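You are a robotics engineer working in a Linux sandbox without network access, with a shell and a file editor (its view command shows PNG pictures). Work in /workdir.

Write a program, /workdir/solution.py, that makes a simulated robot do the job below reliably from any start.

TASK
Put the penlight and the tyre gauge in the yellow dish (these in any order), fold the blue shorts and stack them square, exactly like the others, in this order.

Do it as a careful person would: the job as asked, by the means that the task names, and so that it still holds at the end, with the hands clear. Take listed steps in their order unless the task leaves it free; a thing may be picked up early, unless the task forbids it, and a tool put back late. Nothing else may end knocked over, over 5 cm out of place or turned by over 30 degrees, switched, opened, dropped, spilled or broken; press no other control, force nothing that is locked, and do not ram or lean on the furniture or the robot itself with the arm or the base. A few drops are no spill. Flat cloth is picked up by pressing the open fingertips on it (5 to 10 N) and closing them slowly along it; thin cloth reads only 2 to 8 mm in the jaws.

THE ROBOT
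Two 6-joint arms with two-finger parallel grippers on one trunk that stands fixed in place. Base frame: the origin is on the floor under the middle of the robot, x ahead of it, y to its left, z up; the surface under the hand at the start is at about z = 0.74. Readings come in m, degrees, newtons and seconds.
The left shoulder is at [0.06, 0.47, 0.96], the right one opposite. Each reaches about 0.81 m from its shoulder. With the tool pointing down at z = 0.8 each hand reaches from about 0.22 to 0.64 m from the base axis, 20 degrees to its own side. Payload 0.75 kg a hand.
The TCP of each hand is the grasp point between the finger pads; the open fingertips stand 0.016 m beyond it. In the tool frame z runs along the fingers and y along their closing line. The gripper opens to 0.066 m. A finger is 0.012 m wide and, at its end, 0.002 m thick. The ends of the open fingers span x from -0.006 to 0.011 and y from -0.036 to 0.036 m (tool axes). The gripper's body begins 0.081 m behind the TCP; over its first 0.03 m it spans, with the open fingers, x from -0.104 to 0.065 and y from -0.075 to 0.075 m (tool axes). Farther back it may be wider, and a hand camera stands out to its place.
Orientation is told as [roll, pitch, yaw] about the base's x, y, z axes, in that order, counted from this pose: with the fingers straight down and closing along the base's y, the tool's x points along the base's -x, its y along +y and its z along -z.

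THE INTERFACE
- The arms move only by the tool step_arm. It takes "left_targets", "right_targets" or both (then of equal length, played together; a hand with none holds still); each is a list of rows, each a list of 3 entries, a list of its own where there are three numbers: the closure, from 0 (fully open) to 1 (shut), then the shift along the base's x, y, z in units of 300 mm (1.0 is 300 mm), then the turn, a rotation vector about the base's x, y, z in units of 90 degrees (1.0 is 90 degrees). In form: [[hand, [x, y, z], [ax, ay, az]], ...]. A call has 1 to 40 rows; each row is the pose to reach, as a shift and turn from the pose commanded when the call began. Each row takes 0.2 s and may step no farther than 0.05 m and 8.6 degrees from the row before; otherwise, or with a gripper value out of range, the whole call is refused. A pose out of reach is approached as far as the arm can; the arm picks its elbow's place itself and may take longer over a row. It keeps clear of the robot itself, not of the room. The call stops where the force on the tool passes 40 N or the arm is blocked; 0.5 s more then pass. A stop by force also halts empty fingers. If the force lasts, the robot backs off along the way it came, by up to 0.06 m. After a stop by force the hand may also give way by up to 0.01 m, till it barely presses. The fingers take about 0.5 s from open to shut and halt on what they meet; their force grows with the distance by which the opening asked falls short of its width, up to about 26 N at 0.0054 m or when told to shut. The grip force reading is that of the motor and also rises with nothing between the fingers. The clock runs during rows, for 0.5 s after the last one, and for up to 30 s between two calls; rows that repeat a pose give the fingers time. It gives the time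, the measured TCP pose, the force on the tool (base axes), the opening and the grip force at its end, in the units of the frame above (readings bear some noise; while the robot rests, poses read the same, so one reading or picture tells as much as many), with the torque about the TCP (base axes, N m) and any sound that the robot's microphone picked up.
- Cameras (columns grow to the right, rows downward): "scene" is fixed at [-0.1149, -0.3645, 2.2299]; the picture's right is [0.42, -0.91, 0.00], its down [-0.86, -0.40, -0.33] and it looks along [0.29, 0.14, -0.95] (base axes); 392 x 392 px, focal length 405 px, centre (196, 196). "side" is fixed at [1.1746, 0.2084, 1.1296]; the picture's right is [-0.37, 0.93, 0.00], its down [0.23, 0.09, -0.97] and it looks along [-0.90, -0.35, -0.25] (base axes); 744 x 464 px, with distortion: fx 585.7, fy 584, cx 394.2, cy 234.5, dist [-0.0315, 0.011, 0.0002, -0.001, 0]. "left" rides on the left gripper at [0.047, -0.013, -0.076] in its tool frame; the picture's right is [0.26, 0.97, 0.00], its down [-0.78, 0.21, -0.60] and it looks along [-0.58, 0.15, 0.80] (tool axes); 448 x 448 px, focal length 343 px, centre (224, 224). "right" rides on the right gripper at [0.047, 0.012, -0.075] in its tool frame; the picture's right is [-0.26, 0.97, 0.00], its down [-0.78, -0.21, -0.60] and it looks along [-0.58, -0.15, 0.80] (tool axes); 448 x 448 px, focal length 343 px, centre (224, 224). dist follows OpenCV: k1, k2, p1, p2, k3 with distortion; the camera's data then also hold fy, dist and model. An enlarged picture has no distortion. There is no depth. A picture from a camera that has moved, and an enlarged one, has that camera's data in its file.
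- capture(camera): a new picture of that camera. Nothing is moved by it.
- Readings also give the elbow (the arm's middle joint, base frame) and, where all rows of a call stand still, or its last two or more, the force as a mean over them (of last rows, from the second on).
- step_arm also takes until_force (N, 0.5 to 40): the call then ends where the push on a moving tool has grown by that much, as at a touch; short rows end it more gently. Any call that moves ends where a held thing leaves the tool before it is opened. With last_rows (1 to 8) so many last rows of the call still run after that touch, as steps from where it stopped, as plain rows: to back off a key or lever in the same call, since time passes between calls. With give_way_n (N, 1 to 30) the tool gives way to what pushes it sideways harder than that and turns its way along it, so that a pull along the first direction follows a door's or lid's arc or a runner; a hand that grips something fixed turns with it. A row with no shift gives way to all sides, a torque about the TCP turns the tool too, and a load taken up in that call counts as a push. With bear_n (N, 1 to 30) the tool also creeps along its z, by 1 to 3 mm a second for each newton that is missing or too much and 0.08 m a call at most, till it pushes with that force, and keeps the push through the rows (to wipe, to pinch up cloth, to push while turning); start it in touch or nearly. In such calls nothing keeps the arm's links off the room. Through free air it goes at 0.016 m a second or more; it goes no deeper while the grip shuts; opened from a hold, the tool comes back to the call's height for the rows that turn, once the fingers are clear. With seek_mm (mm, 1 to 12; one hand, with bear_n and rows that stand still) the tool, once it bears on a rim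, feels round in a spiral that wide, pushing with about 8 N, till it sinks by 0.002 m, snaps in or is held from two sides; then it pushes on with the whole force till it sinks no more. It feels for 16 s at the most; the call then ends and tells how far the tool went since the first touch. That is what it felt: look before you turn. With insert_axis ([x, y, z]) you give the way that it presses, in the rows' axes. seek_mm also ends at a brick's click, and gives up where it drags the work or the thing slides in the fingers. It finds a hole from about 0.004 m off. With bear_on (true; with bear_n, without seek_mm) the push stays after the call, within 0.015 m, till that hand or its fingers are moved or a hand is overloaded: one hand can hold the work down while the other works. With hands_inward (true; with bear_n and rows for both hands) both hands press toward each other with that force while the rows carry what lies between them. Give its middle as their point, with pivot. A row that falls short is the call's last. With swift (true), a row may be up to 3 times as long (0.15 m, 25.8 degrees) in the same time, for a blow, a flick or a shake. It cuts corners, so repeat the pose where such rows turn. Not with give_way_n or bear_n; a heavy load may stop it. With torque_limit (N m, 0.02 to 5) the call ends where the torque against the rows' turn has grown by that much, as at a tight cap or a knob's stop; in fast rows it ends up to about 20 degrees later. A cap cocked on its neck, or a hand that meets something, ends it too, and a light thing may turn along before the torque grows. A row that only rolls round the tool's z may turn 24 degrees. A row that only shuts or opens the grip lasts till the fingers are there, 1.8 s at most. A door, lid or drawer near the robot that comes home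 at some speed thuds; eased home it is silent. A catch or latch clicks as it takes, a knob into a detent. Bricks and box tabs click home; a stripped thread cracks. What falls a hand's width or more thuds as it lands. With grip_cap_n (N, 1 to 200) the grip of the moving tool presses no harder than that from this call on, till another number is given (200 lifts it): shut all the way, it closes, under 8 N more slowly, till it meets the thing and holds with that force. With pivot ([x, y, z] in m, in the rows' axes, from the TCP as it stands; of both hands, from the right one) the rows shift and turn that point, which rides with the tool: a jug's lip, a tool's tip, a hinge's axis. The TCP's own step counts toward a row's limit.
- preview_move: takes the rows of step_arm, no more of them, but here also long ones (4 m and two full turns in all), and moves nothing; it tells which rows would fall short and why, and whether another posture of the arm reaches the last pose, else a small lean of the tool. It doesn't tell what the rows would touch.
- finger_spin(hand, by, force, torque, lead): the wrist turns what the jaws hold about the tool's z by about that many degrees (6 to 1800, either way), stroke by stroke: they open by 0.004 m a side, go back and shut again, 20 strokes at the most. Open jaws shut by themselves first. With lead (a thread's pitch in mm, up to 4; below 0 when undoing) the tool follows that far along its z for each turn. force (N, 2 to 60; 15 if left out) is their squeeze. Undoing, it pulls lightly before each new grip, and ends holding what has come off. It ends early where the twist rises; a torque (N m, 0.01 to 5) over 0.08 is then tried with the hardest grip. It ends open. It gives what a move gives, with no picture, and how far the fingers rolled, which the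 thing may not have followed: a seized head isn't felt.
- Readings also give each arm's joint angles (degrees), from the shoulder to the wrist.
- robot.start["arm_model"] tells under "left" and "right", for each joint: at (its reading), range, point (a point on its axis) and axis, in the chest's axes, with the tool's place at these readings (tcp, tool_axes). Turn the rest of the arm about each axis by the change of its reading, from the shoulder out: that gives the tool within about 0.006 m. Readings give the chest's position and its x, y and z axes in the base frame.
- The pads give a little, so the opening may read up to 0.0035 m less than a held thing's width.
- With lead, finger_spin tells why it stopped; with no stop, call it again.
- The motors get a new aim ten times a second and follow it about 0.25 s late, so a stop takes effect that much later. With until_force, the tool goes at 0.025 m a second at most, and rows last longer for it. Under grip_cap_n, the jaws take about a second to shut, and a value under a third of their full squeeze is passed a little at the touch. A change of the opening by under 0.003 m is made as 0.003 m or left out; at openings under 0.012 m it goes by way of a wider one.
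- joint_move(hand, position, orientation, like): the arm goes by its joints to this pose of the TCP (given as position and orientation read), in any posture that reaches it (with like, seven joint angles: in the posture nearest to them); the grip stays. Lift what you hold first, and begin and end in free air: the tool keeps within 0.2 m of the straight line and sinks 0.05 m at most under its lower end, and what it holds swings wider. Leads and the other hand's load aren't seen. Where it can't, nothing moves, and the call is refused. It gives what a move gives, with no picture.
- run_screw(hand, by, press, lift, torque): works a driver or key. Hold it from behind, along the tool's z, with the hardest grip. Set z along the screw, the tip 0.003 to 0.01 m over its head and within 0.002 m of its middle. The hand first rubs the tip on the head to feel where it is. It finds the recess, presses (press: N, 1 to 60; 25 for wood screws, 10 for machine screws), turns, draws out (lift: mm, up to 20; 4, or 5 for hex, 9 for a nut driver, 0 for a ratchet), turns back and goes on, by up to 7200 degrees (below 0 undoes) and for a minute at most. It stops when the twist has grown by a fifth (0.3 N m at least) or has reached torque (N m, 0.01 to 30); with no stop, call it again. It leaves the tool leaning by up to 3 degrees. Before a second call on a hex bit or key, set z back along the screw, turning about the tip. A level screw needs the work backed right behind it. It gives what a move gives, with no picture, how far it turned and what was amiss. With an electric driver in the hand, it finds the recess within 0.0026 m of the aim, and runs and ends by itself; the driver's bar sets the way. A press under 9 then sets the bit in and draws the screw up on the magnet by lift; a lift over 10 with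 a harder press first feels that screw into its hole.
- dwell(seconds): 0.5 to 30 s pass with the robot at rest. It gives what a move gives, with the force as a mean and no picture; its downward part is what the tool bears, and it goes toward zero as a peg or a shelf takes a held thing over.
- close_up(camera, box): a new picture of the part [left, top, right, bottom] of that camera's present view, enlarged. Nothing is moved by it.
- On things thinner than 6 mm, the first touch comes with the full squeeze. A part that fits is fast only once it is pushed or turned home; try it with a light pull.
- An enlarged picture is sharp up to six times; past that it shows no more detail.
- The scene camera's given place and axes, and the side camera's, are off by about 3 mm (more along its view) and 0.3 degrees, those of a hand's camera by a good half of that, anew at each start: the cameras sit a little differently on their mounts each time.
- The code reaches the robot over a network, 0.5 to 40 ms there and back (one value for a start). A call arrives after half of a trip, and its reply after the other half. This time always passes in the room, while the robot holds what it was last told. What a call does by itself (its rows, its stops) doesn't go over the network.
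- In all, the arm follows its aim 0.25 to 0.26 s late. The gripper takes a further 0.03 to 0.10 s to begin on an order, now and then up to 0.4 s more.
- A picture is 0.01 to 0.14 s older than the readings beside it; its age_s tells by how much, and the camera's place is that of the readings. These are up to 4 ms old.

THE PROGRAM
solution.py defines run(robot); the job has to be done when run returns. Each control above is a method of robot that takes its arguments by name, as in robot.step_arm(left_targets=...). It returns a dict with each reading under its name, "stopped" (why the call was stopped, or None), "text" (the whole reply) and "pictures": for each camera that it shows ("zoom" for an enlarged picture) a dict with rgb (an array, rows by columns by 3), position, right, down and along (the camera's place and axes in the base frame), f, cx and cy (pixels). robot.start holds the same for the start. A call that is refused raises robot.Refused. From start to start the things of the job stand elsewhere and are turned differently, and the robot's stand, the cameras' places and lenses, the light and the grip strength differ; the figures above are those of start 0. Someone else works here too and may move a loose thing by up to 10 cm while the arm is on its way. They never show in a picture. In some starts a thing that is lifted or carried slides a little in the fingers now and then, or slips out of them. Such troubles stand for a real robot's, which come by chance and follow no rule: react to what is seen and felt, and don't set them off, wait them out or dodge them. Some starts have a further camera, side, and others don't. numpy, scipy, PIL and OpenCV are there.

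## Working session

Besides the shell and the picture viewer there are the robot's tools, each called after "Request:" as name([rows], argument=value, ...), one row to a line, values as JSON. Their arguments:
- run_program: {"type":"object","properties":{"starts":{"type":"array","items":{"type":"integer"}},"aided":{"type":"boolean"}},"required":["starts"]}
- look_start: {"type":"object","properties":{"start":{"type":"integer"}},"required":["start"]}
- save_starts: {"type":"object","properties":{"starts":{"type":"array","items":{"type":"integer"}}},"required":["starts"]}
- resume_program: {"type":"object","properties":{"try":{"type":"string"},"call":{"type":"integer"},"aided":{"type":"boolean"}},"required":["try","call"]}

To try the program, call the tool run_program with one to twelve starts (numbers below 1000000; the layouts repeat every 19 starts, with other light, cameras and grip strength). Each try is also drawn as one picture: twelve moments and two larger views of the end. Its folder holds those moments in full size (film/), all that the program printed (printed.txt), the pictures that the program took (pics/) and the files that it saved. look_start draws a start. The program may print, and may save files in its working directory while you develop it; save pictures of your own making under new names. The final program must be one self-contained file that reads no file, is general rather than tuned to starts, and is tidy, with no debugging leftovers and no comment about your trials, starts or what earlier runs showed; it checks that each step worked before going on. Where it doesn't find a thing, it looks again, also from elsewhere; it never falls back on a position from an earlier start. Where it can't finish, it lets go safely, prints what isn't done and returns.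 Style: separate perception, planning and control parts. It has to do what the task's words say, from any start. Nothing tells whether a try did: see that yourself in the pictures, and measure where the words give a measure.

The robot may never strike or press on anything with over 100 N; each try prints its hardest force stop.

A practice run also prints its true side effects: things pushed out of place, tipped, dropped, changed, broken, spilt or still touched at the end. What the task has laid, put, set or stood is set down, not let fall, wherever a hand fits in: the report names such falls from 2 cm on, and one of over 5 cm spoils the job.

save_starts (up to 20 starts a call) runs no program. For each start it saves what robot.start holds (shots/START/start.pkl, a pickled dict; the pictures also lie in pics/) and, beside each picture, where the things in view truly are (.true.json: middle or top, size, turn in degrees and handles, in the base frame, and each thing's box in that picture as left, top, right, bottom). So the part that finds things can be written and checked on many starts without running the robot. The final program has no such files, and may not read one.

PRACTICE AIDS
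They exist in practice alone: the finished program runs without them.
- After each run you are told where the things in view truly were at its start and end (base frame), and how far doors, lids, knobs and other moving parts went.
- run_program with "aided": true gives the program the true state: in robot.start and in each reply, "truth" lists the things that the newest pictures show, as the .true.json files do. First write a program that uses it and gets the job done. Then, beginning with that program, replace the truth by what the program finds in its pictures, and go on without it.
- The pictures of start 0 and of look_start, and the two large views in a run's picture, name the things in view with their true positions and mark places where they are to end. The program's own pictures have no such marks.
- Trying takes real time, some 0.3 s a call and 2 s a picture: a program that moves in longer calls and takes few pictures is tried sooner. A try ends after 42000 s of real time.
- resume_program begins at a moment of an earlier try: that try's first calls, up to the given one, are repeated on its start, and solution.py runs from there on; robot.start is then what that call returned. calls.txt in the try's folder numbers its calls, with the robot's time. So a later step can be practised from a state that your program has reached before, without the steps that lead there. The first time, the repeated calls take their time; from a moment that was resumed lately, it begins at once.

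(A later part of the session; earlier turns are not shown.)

View /workdir/view/a.png

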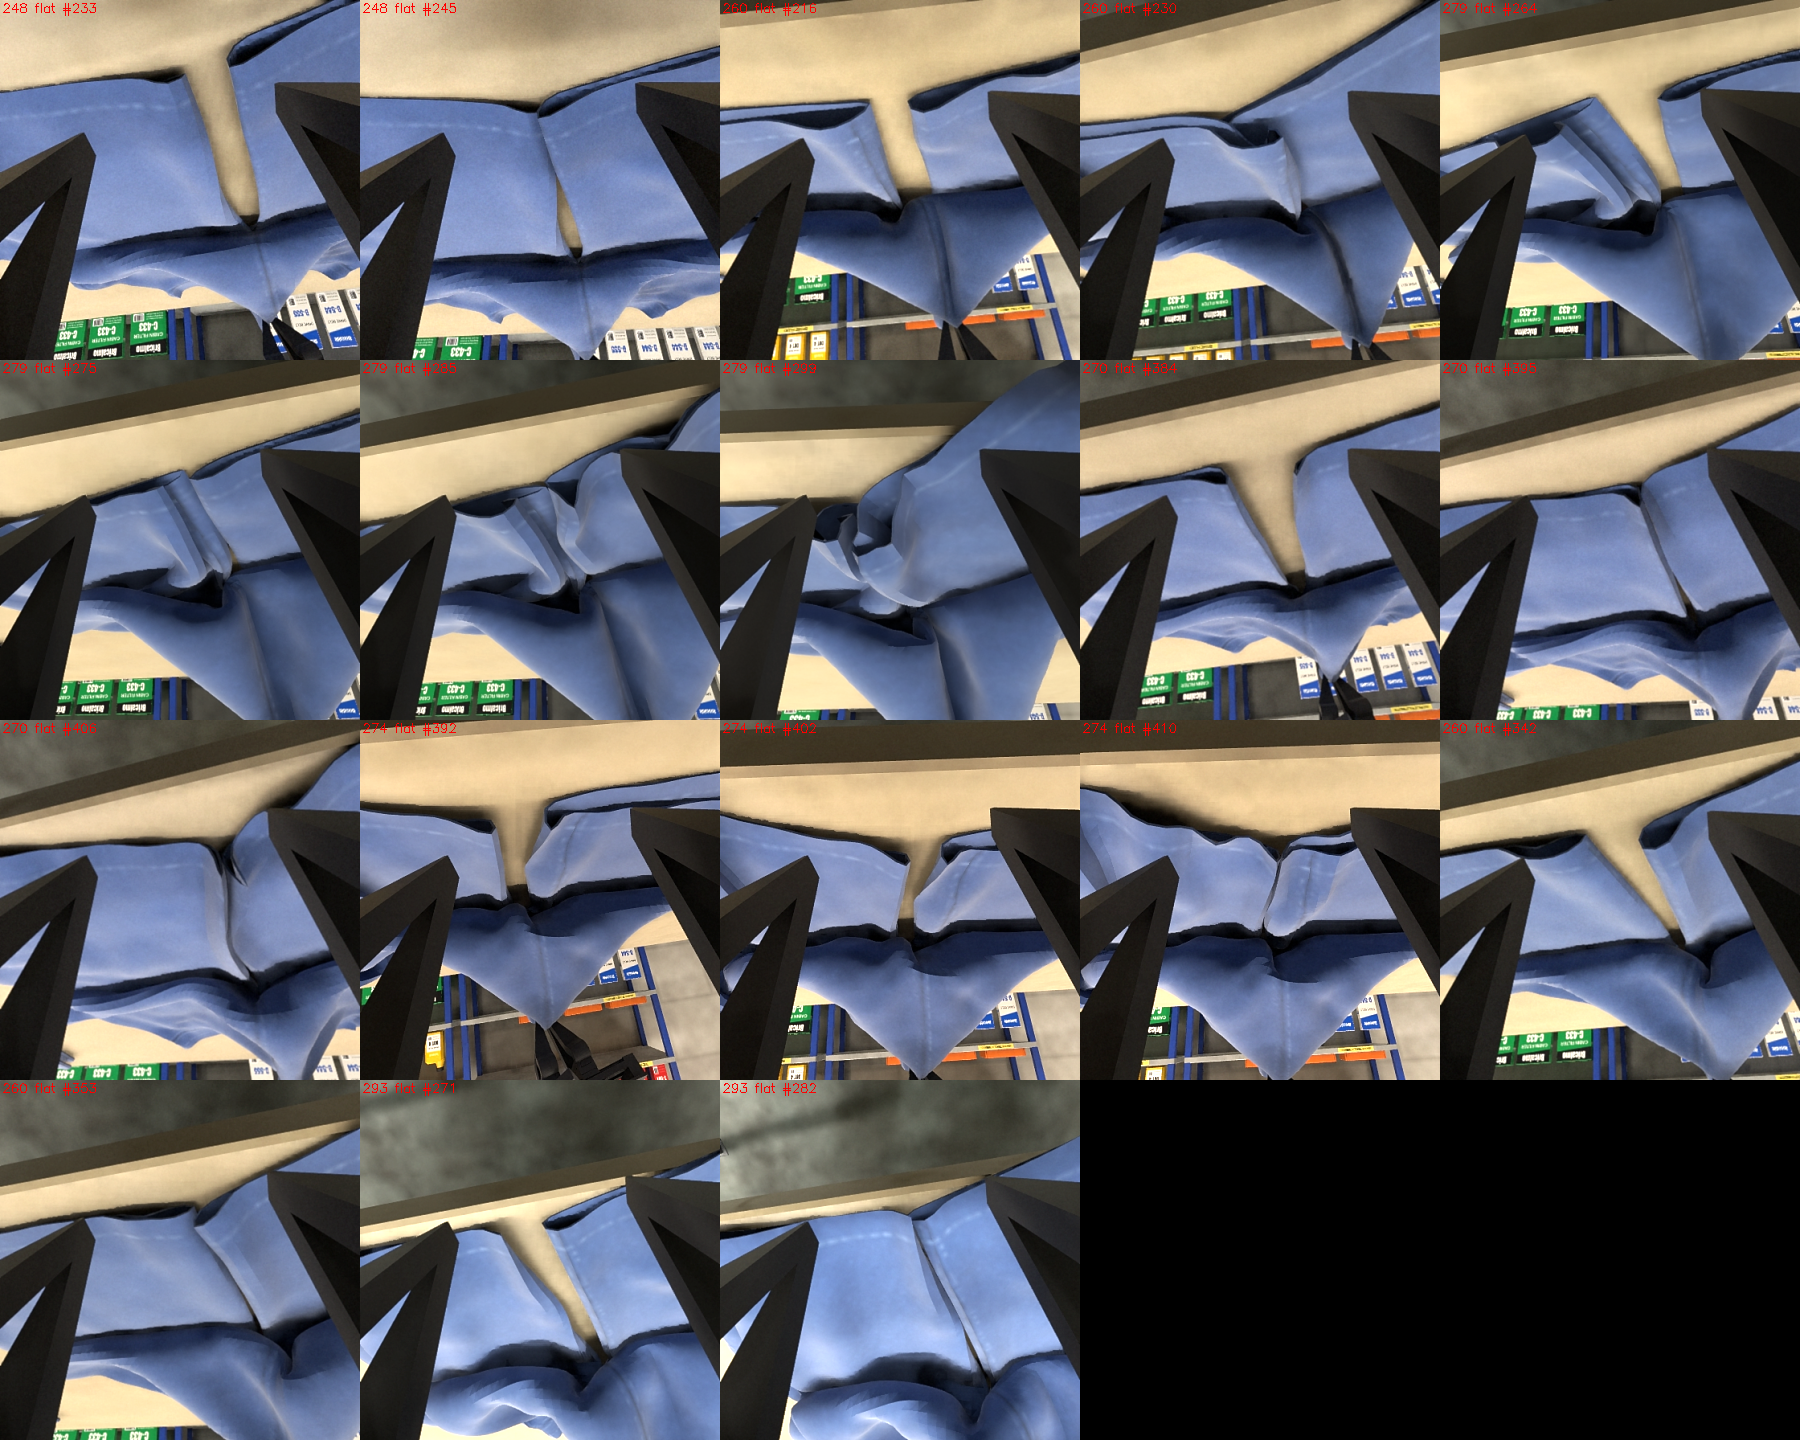

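```bash
cd /workdir && wc -l src/*.py && cat src/d_tshorts.py
```

```text
   323 src/a_geometry.py
   340 src/a_plans.py
   271 src/b_perception.py
   168 src/b_qcloth.py
   386 src/c_control.py
   264 src/d_things.py
   503 src/d_tshorts.py
   134 src/e_job.py
  2389 total


# ----------------------------------------------------------------------------
# The job: the shorts
# ----------------------------------------------------------------------------

WIDE_HOLD = {"left": -20, "right": 20}
TWO_LAYERS = 0.00315


class Spreader:
    """Gets the shorts from a heap, or from a fold gone wrong, to a hold on both ends of their waistband."""

    def __init__(self, workplace):
        self.workplace = workplace
        self.arms, self.hands, self.cameras = workplace.arms, workplace.hands, workplace.cameras
        self.front = workplace.table.front

    def take_waistband(self):
        """Hands the shorts on by their farthest corners till they trail from both legs, and then takes the waistband."""
        hands = self.hands
        for _ in range(6):
            self.take_first_corner()
            newest = self.take_lowest_corner()
            by_legs, corner = self.draw_out()
            if corner:
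                aside = TRAIL.local(corner.point)[1]
                newest = newest if aside * SIDE[newest] > 0.1 else OTHER[newest]
                hands.release([newest])
                self.pinch_tip(newest, corner)
                by_legs, _ = self.draw_out()
            if by_legs and self.take_waist_ends(self.draw_in()):
                return
            if hands.both_hold():
                self.hand_over(newest)
        raise Setback("the waistband is not found")

    def gather(self):
        """Leaves the cloth in one hand at most, and tells which."""
        arms, hands = self.arms, self.hands
        holding = list(filter(hands.holds_cloth, HANDS))
        if len(holding) == 2:
            self.hand_over("left")
        for hand in HANDS:
            if hand not in holding and not arms.is_parked(hand):
                hands.release([hand])
        arms.park()
        return holding[0] if holding else None

    def hand_over(self, keeper):
        """Lets the cloth hang from one hand, and frees the other where the cloth has little way to swing."""
        other, span, x = OTHER[keeper], self.hands.span(), self.front + 0.09
        self.arms.carry({**reaching(keeper, (x, 0.09 * SIDE[keeper], TABLE + 0.6), 80),
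                         **reaching(other, (x, (0.2 * span + 0.04) * SIDE[other], TABLE + 0.6 - 0.65 * span), 0)})
        self.arms.set_closure([other], closure_for(0.045), hold=2)
        self.arms.park([other])

    def take_anywhere(self, hand, point, ground):
        point = at(point, ground + 0.007)
        self.hands.hover({hand: Pinch(point, 0.0, 0.045, 90)}, height=0.08)
        if not self.hands.snatch(hand, point):
            raise Setback("the shorts are not caught")

    def pick_up(self):
        """Takes the loose shorts near their edge with the hand that reaches them better, and tells which."""
        view, cloth = self.workplace.look_at_shorts(self.workplace.find_shorts(), 0.4)
        points = view.points[view.grown(cloth, -0.025) & (view.points[..., 0] > self.front)]
        points = [point for point in points[::20] if not beside_wall(self.workplace.tray, point, 0.04)]
        hand, point = min(itertools.product(HANDS, points),
                          key=lambda choice: abs(distance(choice[1], SHOULDER[choice[0]]) - 0.45))
        self.take_anywhere(hand, point, TABLE)
        return hand

    def raise_clear(self, hand):
        """Lifts the cloth straight up from where the hand holds it, and on till it hangs free."""
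        arms = self.arms
        start = arms.position(hand)
        arms.carry({hand: (at(start, max(start[2], TABLE + 0.36)), yaw_of(arms.aim[hand].axes))})
        self.hands.tighten([hand])
        arms.carry(reaching(hand, (0.5, (0.25 if hand == "left" else -0.1), TABLE + 0.65), 60))

    def correction(self, hand, corner, say=0.5):
        """The say that a hovering hand's own camera has in where a corner lies."""
        seen = tip_near(self.cameras.hand_view(hand, corner, 0.07, TABLE + 0.01), corner)
        return say * at(seen.point - corner, 0) if seen else np.zeros(3)

    def pinch_tip(self, hand, tip):
        """Pinches a corner, after each miss a little deeper, or else takes the hand away."""
        for inset, say in ((0.017, 0.5), (0.021, 1.0), (0.03, 0.7)):
            point = at(tip.point + inset * tip.inward, TABLE + 0.004)
            if beside_wall(self.workplace.tray, point):
                break
            try:
                self.hands.hover({hand: Pinch(point, heading(tip.inward) + 35 * SIDE[hand], 0.045, 40)}, height=0.05)
            except Setback:
                break
            if self.hands.snatch(hand, point + self.correction(hand, tip.point, say)):
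                return
            self.hands.release([hand])
        self.arms.park([hand])

    # The first corner

    def take_first_corner(self):
        """Takes a corner of the shorts with the left hand, if it is known where one lies."""
        corner, self.workplace.loose_corner = self.workplace.loose_corner, None
        if corner is not None:
            self.take_corner_from_table(corner)
        elif not self.gather() and touches(self.workplace.tray, self.workplace.find_shorts(), 0.0):
            any(map(self.take_corner_from_tray, (False, True)))

    def take_corner_from_table(self, expected):
        """Pinches the outermost corner so narrowly that another stays out, should it lie beneath."""
        hands, inset = self.hands, 0.017
        hands.leave_lying()
        for thickest in (0.0046, 0.0046, 0.007):
            view, cloth = self.workplace.look_at_shorts(expected.origin, 0.2, cell=0.0015)
            tip = outermost_tip(cloth_tips(view, cloth, view.seen, 0.016), expected)
            if tip is None or touches(self.workplace.tray, tip.point + inset * tip.inward, 0.035):
                break
            point = at(tip.point + inset * tip.inward, TABLE + 0.004)
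            hands.hover({"left": Pinch(point, expected.angle + 90, 0.02 + inset, 40, (0.0,))}, height=0.05)
            caught = hands.snatch("left", point + self.correction("left", tip.point))
            if caught and self.arms.opening("left") < thickest:
                break
            inset += -0.006 if caught else 0.007
            hands.leave_lying()

    def take_corner_from_tray(self, by_hand):
        tray, z = self.workplace.look_at_tray(), TABLE + 0.012
        view = self.cameras.top_view(tray.frame.origin, 0.2, z, 0.0012)
        wall = tray.frame.world([(-0.1, tray.width / 2), (0, tray.width / 2)])
        if by_hand or not view.sample(view.framed, wall).all():
            view = self.workplace.view_by_hand(wall.mean(axis=0), 0.15, z)
        tips = cloth_tips(view, largest_patch(view.coloured("blue")), view.seen, 0.014)
        if not tips:
            return False
        corner = max(tips, key=lambda tip: tray.frame.local(tip.point) @ (-0.35, 1)).point
        inset = 0.026 * unit(tray.frame.world((0.02, 0.01)) - corner)
        self.hands.hover({"left": Pinch(at(corner + inset, z - 0.005), tray.frame.angle + 90, 0.045, 10)}, height=0.05)
        seen = tip_near(self.cameras.hand_view("left", corner, 0.07, z), corner)
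        if seen and not self.hands.snatch("left", at(seen.point + inset, z - 0.005)):
            self.hands.release(["left"])
        return self.hands.holds_cloth("left")

    # From corner to corner

    def take_lowest_corner(self):
        """Lets the shorts hang from one hand, tries to take their lowest corner with the other, and names that one."""
        holder = self.gather() or self.pick_up()
        if self.arms.position(holder)[2] < TABLE + 0.5:
            self.raise_clear(holder)
        tail = self.draw_out_tail(holder)
        if tail:
            self.pinch_tip(OTHER[holder], tail)
        else:
            self.put_down()
        return OTHER[holder]

    def spreads_wide(self):
        """Lifts both pinches, and tells whether the cloth lets them part wider than the shorts are long."""
        frame = Frame(np.array([self.front + 0.12, 0.0]), 0.0)
        self.arms.carry(*two_handed(frame, self.hands.span() / 2, [(0, 0.42)], WIDE_HOLD))
        self.hands.tighten(HANDS)
        return self.hands.stretch(0.6) > 0.55 and self.hands.both_hold()

    def brush(self, holder, x, height, twist):
        """Sweeps the hanging shorts sideways over the table, and gives the end that trails or None."""
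        side = SIDE[holder]
        start = -side * leftmost_reach(x, 0.585 if height > 0.5 else 0.63)
        self.arms.carry(reaching(holder, (x, start, TABLE + height + 0.18), 100, twist), hold=4)
        self.arms.carry(reaching(holder, (x, 0.3 * side, TABLE + height), 70, twist), step=0.035)
        view = self.cameras.top_view((x, 0.03 * side), 0.23, TABLE + 0.005, 0.0015)
        beneath = self.workplace.on_table(view) & (np.abs(view.points[..., 0] - x) < 0.13)
        return farthest_tip(view, self.workplace.beside_pile(view) & beneath, (0.0, -side))

    def draw_out_tail(self, holder):
        """Brushes the shorts ever lower till their lowest corner trails, and anew while that is folded under; gives it or None."""
        x, height, twists = max(0.36, self.workplace.table.near + 0.1), 0.55, [0, 45, -45, 0]
        while height > 0.1 and self.hands.holds_cloth(holder):
            tail = self.brush(holder, x, height, twists[0])
            if tail and tail.point[0] < self.front:
                x = min(x + 0.07, 0.51)
            elif tail and SIDE[holder] * tail.point[1] < 0.12 and distance(tail.point, SHOULDER[OTHER[holder]]) < 0.685:
                twists.pop(0)
                if tail.sharpness > 0.655 or not twists:
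                    return tail
                continue
            height -= 0.08
        return None

    def trail(self, stations, ground, line=TRAIL):
        self.hands.lay(two_handed(line, TRAIL_HALF_SPAN, stations, WIDE_HOLD, ground))

    def look_at_trail(self):
        return self.workplace.look_at_shorts(TRAIL.world((0.5, 0.02)), 0.38, cell=0.0015)

    def draw_out(self):
        """Draws the shorts away from the robot by two far corners; tells whether these are the legs', or else what trails."""
        if not (self.hands.both_hold() and self.spreads_wide()):
            return False, None
        self.trail(drawing_out(self.workplace.table), TABLE + 0.02)
        view, cloth = self.look_at_trail()
        if trails_broadly(view, cloth):
            return True, None
        if view.points[cloth][:, 0].min() < self.front + 0.01:
            self.trail([(TRAIL_END, 0.22), (TRAIL_END, 0.04)], TABLE + 0.02)
            view, cloth = self.look_at_trail()
        return False, trailing_corner(view, cloth, self.front)

    def draw_in(self):
        """Draws the shorts towards the robot by their legs, lets go and gives the waistband's ends or None."""
        self.trail(drawing_in(self.workplace.table), TABLE, trail_past(self.workplace.tray))
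        hold = self.hands.fingertips("left")
        self.hands.release(HANDS)
        ends = waistband_ends(*self.look_at_trail())
        if ends is None:
            self.workplace.loose_corner = Frame(hold[:2] + (0, 0.02), -90.0)
        return ends

    def take_waist_ends(self, ends):
        """Pinches the waistband across both side seams and lifts it; tells whether it hangs taut between the hands."""
        if ends is None or beside_wall(self.workplace.tray, ends["left"], 0.02):
            return False
        hands, angle = self.hands, frame_between(ends).angle
        inward = {hand: -SIDE[hand] * left_of(direction(angle)) for hand in HANDS}
        points = {hand: at(ends[hand] + 0.006 * inward[hand] - 0.02 * direction(angle), TABLE + 0.004) for hand in HANDS}
        hands.hover({hand: Pinch(points[hand], angle + 90, 0.04, 10) for hand in HANDS}, height=0.05)
        points = {hand: points[hand] + self.correction(hand, ends[hand]) for hand in HANDS}
        if not hands.pinch(points, 0.002, {hand: 0.008 * inward[hand] for hand in HANDS}) and not hands.both_hold():
            return False
        self.arms.carry({hand: ((0.46, 0.15 * SIDE[hand], TABLE + 0.56), WIDE_HOLD[hand]) for hand in HANDS})
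        hands.tighten(HANDS)
        return 0.3 < hands.stretch(0.395) < 0.385 and hands.both_hold()

    # Out of the way

    def take_off_pile(self):
        """Moves the shorts from the pile's top, or from near it, to the left, and keeps hold of them."""
        if self.gather() == "right":
            self.put_down()
        if not self.hands.holds_cloth("left"):
            try:
                self.take_anywhere("left", self.workplace.find_shorts(), TABLE)
            except Setback:
                self.take_anywhere("left", self.workplace.pile.world((0.09, -0.07)), PILE_TOP)
        self.raise_clear("left")
        self.arms.carry(*(reaching("left", (self.front + 0.16, y, TABLE + height), lean)
                          for y, height, lean in ((0.22, 0.6, 60), (0.3, 0.05, 0))))

    def put_down(self):
        """Lays what is held in the middle of the table, well away from its edge."""
        hand = self.gather()
        if hand:
            self.raise_clear(hand)
            if self.arms.carry(*(reaching(hand, (self.front + ahead, y * SIDE[hand], TABLE + height), lean)
                                 for ahead, y, height, lean in ((0.14, 0.05, 0.6, 80), (0.24, 0.12, 0.05, 0)))):
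                self.hands.release([hand])


class Folder:
    """Lays the shorts out from their waistband, folds them twice and stacks them."""

    def __init__(self, workplace):
        self.workplace = workplace
        self.arms, self.hands, self.cameras = workplace.arms, workplace.hands, workplace.cameras
        self.near, self.front = workplace.table.near, workplace.table.front

    def note_corner(self, frame, point, way):
        """Remembers where an end of the waistband lies and which way it runs, in case the folding has to begin anew."""
        self.workplace.loose_corner = Frame(frame.world(point), frame.angle + way)

    # Folding lengthwise

    def look_at_hems(self):
        view, cloth = self.workplace.look_at_shorts((self.front + 0.2, FOLDING_LINE), z=TABLE + 0.005)
        return view, cloth, inner_hem_corners(view, cloth, Frame(np.array([self.front + 0.05, FOLDING_LINE]), 180.0))

    def lay_flat(self):
        """Draws the shorts out on the table till their legs end side by side; gives the frame between the waistband's ends."""
        frame, half = Frame(np.array([0.0, FOLDING_LINE]), 0.0), self.hands.span() / 2
        edge, room = self.near + 0.01, room_ahead(frame, half, FAR_REACH - 0.015)
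        for again in range(3):
            if again:
                self.arms.carry(*two_handed(frame, half, [(0.55, LENGTH + 0.1)], WIDE_HOLD))
            self.hands.lay(two_handed(frame, half, outward_lay(edge, room), WIDE_HOLD))
            corners = self.look_at_hems()[2]
            if corners is None or corners[:, 0].mean() > 0.42 + 0.01 * again:
                edge -= 0.015
            elif corners[:, 0].min() < self.near + 0.008:
                edge += 0.015
            elif np.ptp(corners[:, 0]) < 0.035 + 0.01 * again:
                waist = frame_between(self.hands.holds())
                self.hands.release(HANDS)
                self.note_corner(waist, (-0.015, half), -90)
                return waist
        raise Setback("the shorts do not lie flat")

    def hover_at_hems(self, corners, leg):
        """Brings the right hand over the legs' inner corners, closing along their hems as far as its reach allows."""
        point = hem_pinch(corners, leg, DOWN)
        skew = np.clip(np.degrees(np.arctan2(corners[0, 0] - corners[1, 0], 0.06)), -15, 15)
        line = max(90 + skew, np.interp(distance(point, SHOULDER["right"]), (0.605, 0.685, 0.72), (60, 105, 125)))
        self.hands.hover({"right": Pinch(point, line + 8 * abs(leg), FULL_OPENING, 10)}, 90, 0.06)

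    def refind_hems(self, corners, play):
        """Holds the right hand far enough behind the legs' inner corners to see them, and gives them as seen."""
        middle = corners.mean(axis=0)
        place = self.hands.tool_place("right", at(middle + (0.018, 0), TABLE + 0.058))
        room = body_corners(place, self.arms.aim["right"].axes)[:, 0].min() - PLATFORM_EDGE
        self.arms.move({"right": Goal(place - (min(room, 0.035), 0, 0), closure=0.0)})
        return refind_hem_corners(self.cameras.hand_view("right", middle, 0.12, TABLE + 0.005), corners, play)

    def take_hems(self, corners):
        """Pinches the inner corners of both legs together, first closing the gap between them."""
        arms, hands = self.arms, self.hands
        misses, side, former_gap, levelled_for = 0, 1, np.inf, None
        self.hover_at_hems(corners, 0)
        for attempt in range(11):
            corners = self.refind_hems(corners, 0.035 if attempt else 0.06)
            gap = corners[1, 1] - corners[0, 1]
            if gap > former_gap - 0.005:
                side, levelled_for = -side, None
            leg = side if gap > 0.05 else 0
            level = leg != levelled_for or not hands.reaches("right", hem_pinch(corners, leg, DOWN))
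            if level:
                self.hover_at_hems(corners, leg)
            point, former_gap, levelled_for = hem_pinch(corners, leg, arms.axes("right")), gap, leg
            if gap > (0.022 if attempt < 5 or attempt % 2 else 0.045):
                corners = self.close_gap(corners, point, leg, level)
            elif hands.pinch({"right": point}, TWO_LAYERS, lift=0.04, level=level):
                return
            else:
                hands.put_back({"right": point}, {"right": closure_for(0.05)})
                misses, former_gap, levelled_for = misses + 1, np.inf, None
                if misses == 4:
                    break
        raise Setback("the legs' ends are not caught")

    def close_gap(self, corners, point, leg, level):
        """Draws the left leg's end (1), the right one's (-1) or both (0) to the middle; tells where they should be now."""
        arms, hands = self.arms, self.hands
        opening = max(FULL_OPENING + 0.008 - np.ptp(corners[:, 1]), 0.025)
        hands.press({"right": point}, level=level)
        arms.set_closure(["right"], closure_for(opening))
        arms.settle({"right": hands.tool_place("right", point) + 0.04 * UP}, 0.02)
        return corners + np.outer((min(1 - leg, 1), max(-1 - leg, -1)), (0, (FULL_OPENING - opening) / 2))

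    def take_waist_middle(self, edge, angle, pleat):
        """Pinches both layers in the waistband's middle, and lifts a pleat out of the shorts."""
        arms, hands, ahead = self.arms, self.hands, direction(angle)
        point = at(edge - max(0.035, 1.25 * (distance(edge, SHOULDER["left"]) - 0.7)) * ahead, TABLE + 0.004)
        hands.hover({"left": Pinch(point, angle + 90, 0.045, 20)}, 90, height=0.06)
        for again in range(5):
            if hands.pinch({"left": point}, TWO_LAYERS, level=not again):
                hands.tighten(["left"])
                arms.carry({"left": (point + min(0.04 + 0.9 * pleat, 0.15) * UP, yaw_of(arms.aim["left"].axes))}, step=0.03)
                if arms.opening("left") > TWO_LAYERS:
                    return
            # The lower layer lags behind, so the upper one is set back onto it.
            point -= at(0.016 * ahead, 0)
            hands.put_back({"left": point}, {"left": closure_for(0.045)})
        raise Setback("the waistband's middle is not caught")

    def join_legs(self):
        """Drags the left leg's end up to the right one's, and gives the last look at them."""
        view, cloth, corners = self.look_at_hems()
        if corners is None:
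            raise Setback("the shorts do not lie flat")
        for widest in (0.04, 0.045):
            if corners[1, 1] - corners[0, 1] > widest:
                start, shift = leg_drag(corners)
                self.hands.drag("left", [start, start + at(shift, 0)])
                view, cloth, seen = self.look_at_hems()
                corners = np.array([corners[0], corners[1] + shift]) if seen is None else seen
        return view, cloth, corners

    def take_centre_line(self, waist):
        view, cloth, corners = self.join_legs()
        edge = edge_point(view, cloth, waist, (-0.08, 0), 0, 0.12)
        self.take_waist_middle(edge, waist.angle, max(LENGTH - 0.02 - distance(edge, corners.mean(axis=0)), 0.0))
        self.take_hems(corners)

    def halve(self, waist):
        """Lifts the flat shorts by their centre line and lays them down doubled, across the table."""
        arms, hands = self.arms, self.hands
        self.take_centre_line(waist)
        self.workplace.loose_corner = None
        yaws = {hand: wrapped(yaw_of(arms.aim[hand].axes) + 90) for hand in HANDS}
        lay = strip_place(self.workplace.table)
        arms.carry(*(two_handed(Frame(np.array([x, FOLDING_LINE - 0.02]), angle), half, [(0, height)], yaws)[0]
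                     for x, angle, half, height in ((0.43, -70, 0.16, 0.27), (0.45, -35, 0.18, 0.33), (0.5, 0, 0.19, 0.37))))
        half = hands.stretch(0.45) / 2
        hands.lay(two_handed(lay, half, inward_lay(0.285, min(0.455, room_ahead(lay, half, 0.745))), yaws))
        hands.release(HANDS)
        self.note_corner(lay, (0.17, half + 0.013), 180)

    # Folding across

    def take_cross_fold(self):
        """Pinches all layers of the halved shorts at both ends of the second fold."""
        view, cloth = self.workplace.look_at_shorts((self.front + 0.13, 0.0))
        strip, misfit = measure_strip(view, cloth)
        if misfit > 0.0085:
            raise Setback("the shorts are not halved neatly")
        along, slant = cross_fold({along: strip_edge(view, cloth, strip, along, 1) for along in (0.36, 0.4, 0.44)})
        points = {}
        # Farther out the left fingers have to lean back, so that their pads grip behind their tips.
        for hand, inset in (("left", np.interp(strip.origin[0], (0.28, 0.36), (0.026, 0.032))), ("right", 0.043)):
            across = strip_edge(view, cloth, strip, along, -SIDE[hand]) + SIDE[hand] * inset
            points[hand] = at(strip.world((along + slant * (across - 0.135), across)), TABLE + 0.007)
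        line = frame_between(points).angle
        self.hands.hover({hand: Pinch(points[hand], line, FULL_OPENING, 0) for hand in HANDS}, -90, height=0.05)
        deeper = {hand: -0.012 * SIDE[hand] * left_of(direction(line)) for hand in HANDS}
        if not self.hands.pinch(points, 0.004, deeper, lift=0.06, force=18.0, tug=True):
            raise Setback("the cross fold is not caught")

    def held_line(self):
        """The frame between the hands, half their distance, and their yaws in that frame."""
        frame = frame_between(self.hands.holds())
        return frame, self.hands.span() / 2, {hand: yaw_of(self.arms.aim[hand].axes) - frame.angle for hand in HANDS}

    def fold_across(self):
        """Lifts the halved shorts by the cross fold and lays them down doubled, without letting go."""
        self.take_cross_fold()
        self.workplace.loose_corner = None
        held, half, yaws = self.held_line()
        self.arms.carry(*(two_handed(Frame(held.origin + (ahead, 0), angle), half, [(0, height)], yaws)[0]
                          for ahead, angle, height in ((0, 90, 0.2), (0.015, 75, 0.31), (0.045, 45, 0.33), (0.09, 0, 0.34))))
        half = self.hands.stretch(0.26) / 2
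        lay = Frame(np.array([max(self.near + 0.02, 0.3), 0.01]), 0.0)
        self.hands.lay(two_handed(lay, half, inward_lay(0.265, min(0.435, room_ahead(lay, half, 0.745))), yaws))

    def set_aside(self, stacking):
        """Slides the folded shorts to the left, where the left hand keeps its hold, and checks them."""
        _, half, yaws = self.held_line()
        aside = waiting_place(self.workplace.table, stacking, half)
        self.arms.carry(*two_handed(aside, half, [(0, self.arms.aim["right"].position[2] - TABLE), (0, 0.03)], yaws), step=0.03)
        hold = self.hands.fingertips("right")
        self.hands.release(["right"])
        self.note_corner(aside, (0.225, -0.058), 90)
        return self.check_pack(aside, hold)

    def check_pack(self, aside, hold):
        """The rectangle round the folded shorts, and where the right hand can take them again."""
        view, cloth = self.workplace.look_at_shorts(aside.world((0.1, 0)), 0.26, TABLE + 0.015, 0.0015)
        arm = (view.warmth() < 0.4 * self.workplace.warmth) & ~view.coloured("blue")
        hidden = view.grown(view.grown(arm | ~self.workplace.on_table(view), -0.004), 0.006)
        pack, misfit = measure_pack(view, cloth, hidden, aside.angle)
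        if misfit > 0.012 or not (0.256 < pack.length < 0.3 and 0.292 < pack.width < 0.335):
            raise Setback("the shorts are not folded neatly")
        edge = edge_point(view, cloth, pack.frame, pack.frame.local(hold) + (0.03, 0), 180)
        return pack, edge + 0.016 * direction(pack.frame.angle)

    # Stacking

    def lay_on_pile(self, pack, hold):
        """Lifts the folded shorts by their fold and lays them on the pile; tells where they were let go."""
        hands, pile = self.hands, self.workplace.pile
        ahead, point = direction(pack.frame.angle), at(hold, TABLE + 0.008)
        left = hands.fingertips("left")
        hands.hover({"right": Pinch(point, pack.frame.angle, 0.056, 35)}, height=0.05)
        if not hands.pinch({"right": point}, 0.0042, {"right": 0.005 * ahead}):
            raise Setback("the folded shorts are not caught")
        self.workplace.loose_corner = None
        goals = {hand: pile.world(STACK.frame.world(pack.frame.local(place) + LAYING_DRIFT))
                 for hand, place in (("left", left), ("right", hold + 0.01 * ahead))}
        held, half, yaws = self.held_line()
        self.arms.carry(*two_handed(held, half, [(0.02, 0.1), (0.05, 0.25), (0.05, 0.34)], yaws))
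        self.arms.carry(*two_handed(frame_between(goals), half, [(0.15, 0.37)], yaws))
        return self.lay_hanging(goals, yaws)

    def lay_hanging(self, goals, yaws):
        """Lays the hanging shorts on the pile so that the hands end at their goals; tells where they let go."""
        hands, angle = self.hands, frame_between(goals).angle
        half = hands.stretch(0.26) / 2 - 0.002
        lay = Frame(Frame(goals["left"], angle).world((0, -half)), angle)
        room = room_ahead(lay, half, 0.745)
        places = two_handed(lay, half, [(min(ahead, room), height) for ahead, height in PILE_LAY], yaws, PILE_TOP + 0.006)
        hands.lay(places)
        self.arms.settle({hand: place[0] for hand, place in places[-1].items()}, 0.005)
        holds = hands.holds()
        hands.release(HANDS)
        return holds

    def correction(self, pack):
        """The shift that the stacked shorts need, or None if they lie square; a small pack may stand out less on one side."""
        self.arms.park()
        pile = self.workplace.pile
        overhang = measure_overhang(self.cameras.top_view(pile.world(PILE_MIDDLE), 0.27, PILE_TOP + 0.006, 0.0015), pile, STACK)
        allowed = np.minimum(0.014, 0.027 + np.array([pack.length - STACK.length, pack.width - STACK.width]))
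        return None if (overhang < allowed).all() else turned(0.6 * np.subtract(*overhang.clip(0)), pile.angle)

    def lay_again(self, holds, shift):
        """Peels the stacked shorts off the pile by the places where they were let go, and lays them down shifted."""
        line = frame_between(holds).angle
        points = {hand: at(hold[:2] - 0.008 * direction(line), PILE_TOP + 0.008) for hand, hold in holds.items()}
        self.hands.hover({hand: Pinch(points[hand], line, 0.056, 35) for hand in HANDS}, height=0.05)
        if not self.hands.pinch(points, 0.0058, {hand: 0.005 * direction(line) for hand in HANDS}):
            raise Setback("the stacked shorts are not caught")
        held, half, yaws = self.held_line()
        self.arms.carry(*two_handed(held, half, PILE_LIFT, yaws, PILE_TOP), step=0.035)
        return self.lay_hanging({hand: hold[:2] + shift for hand, hold in holds.items()}, yaws)
```

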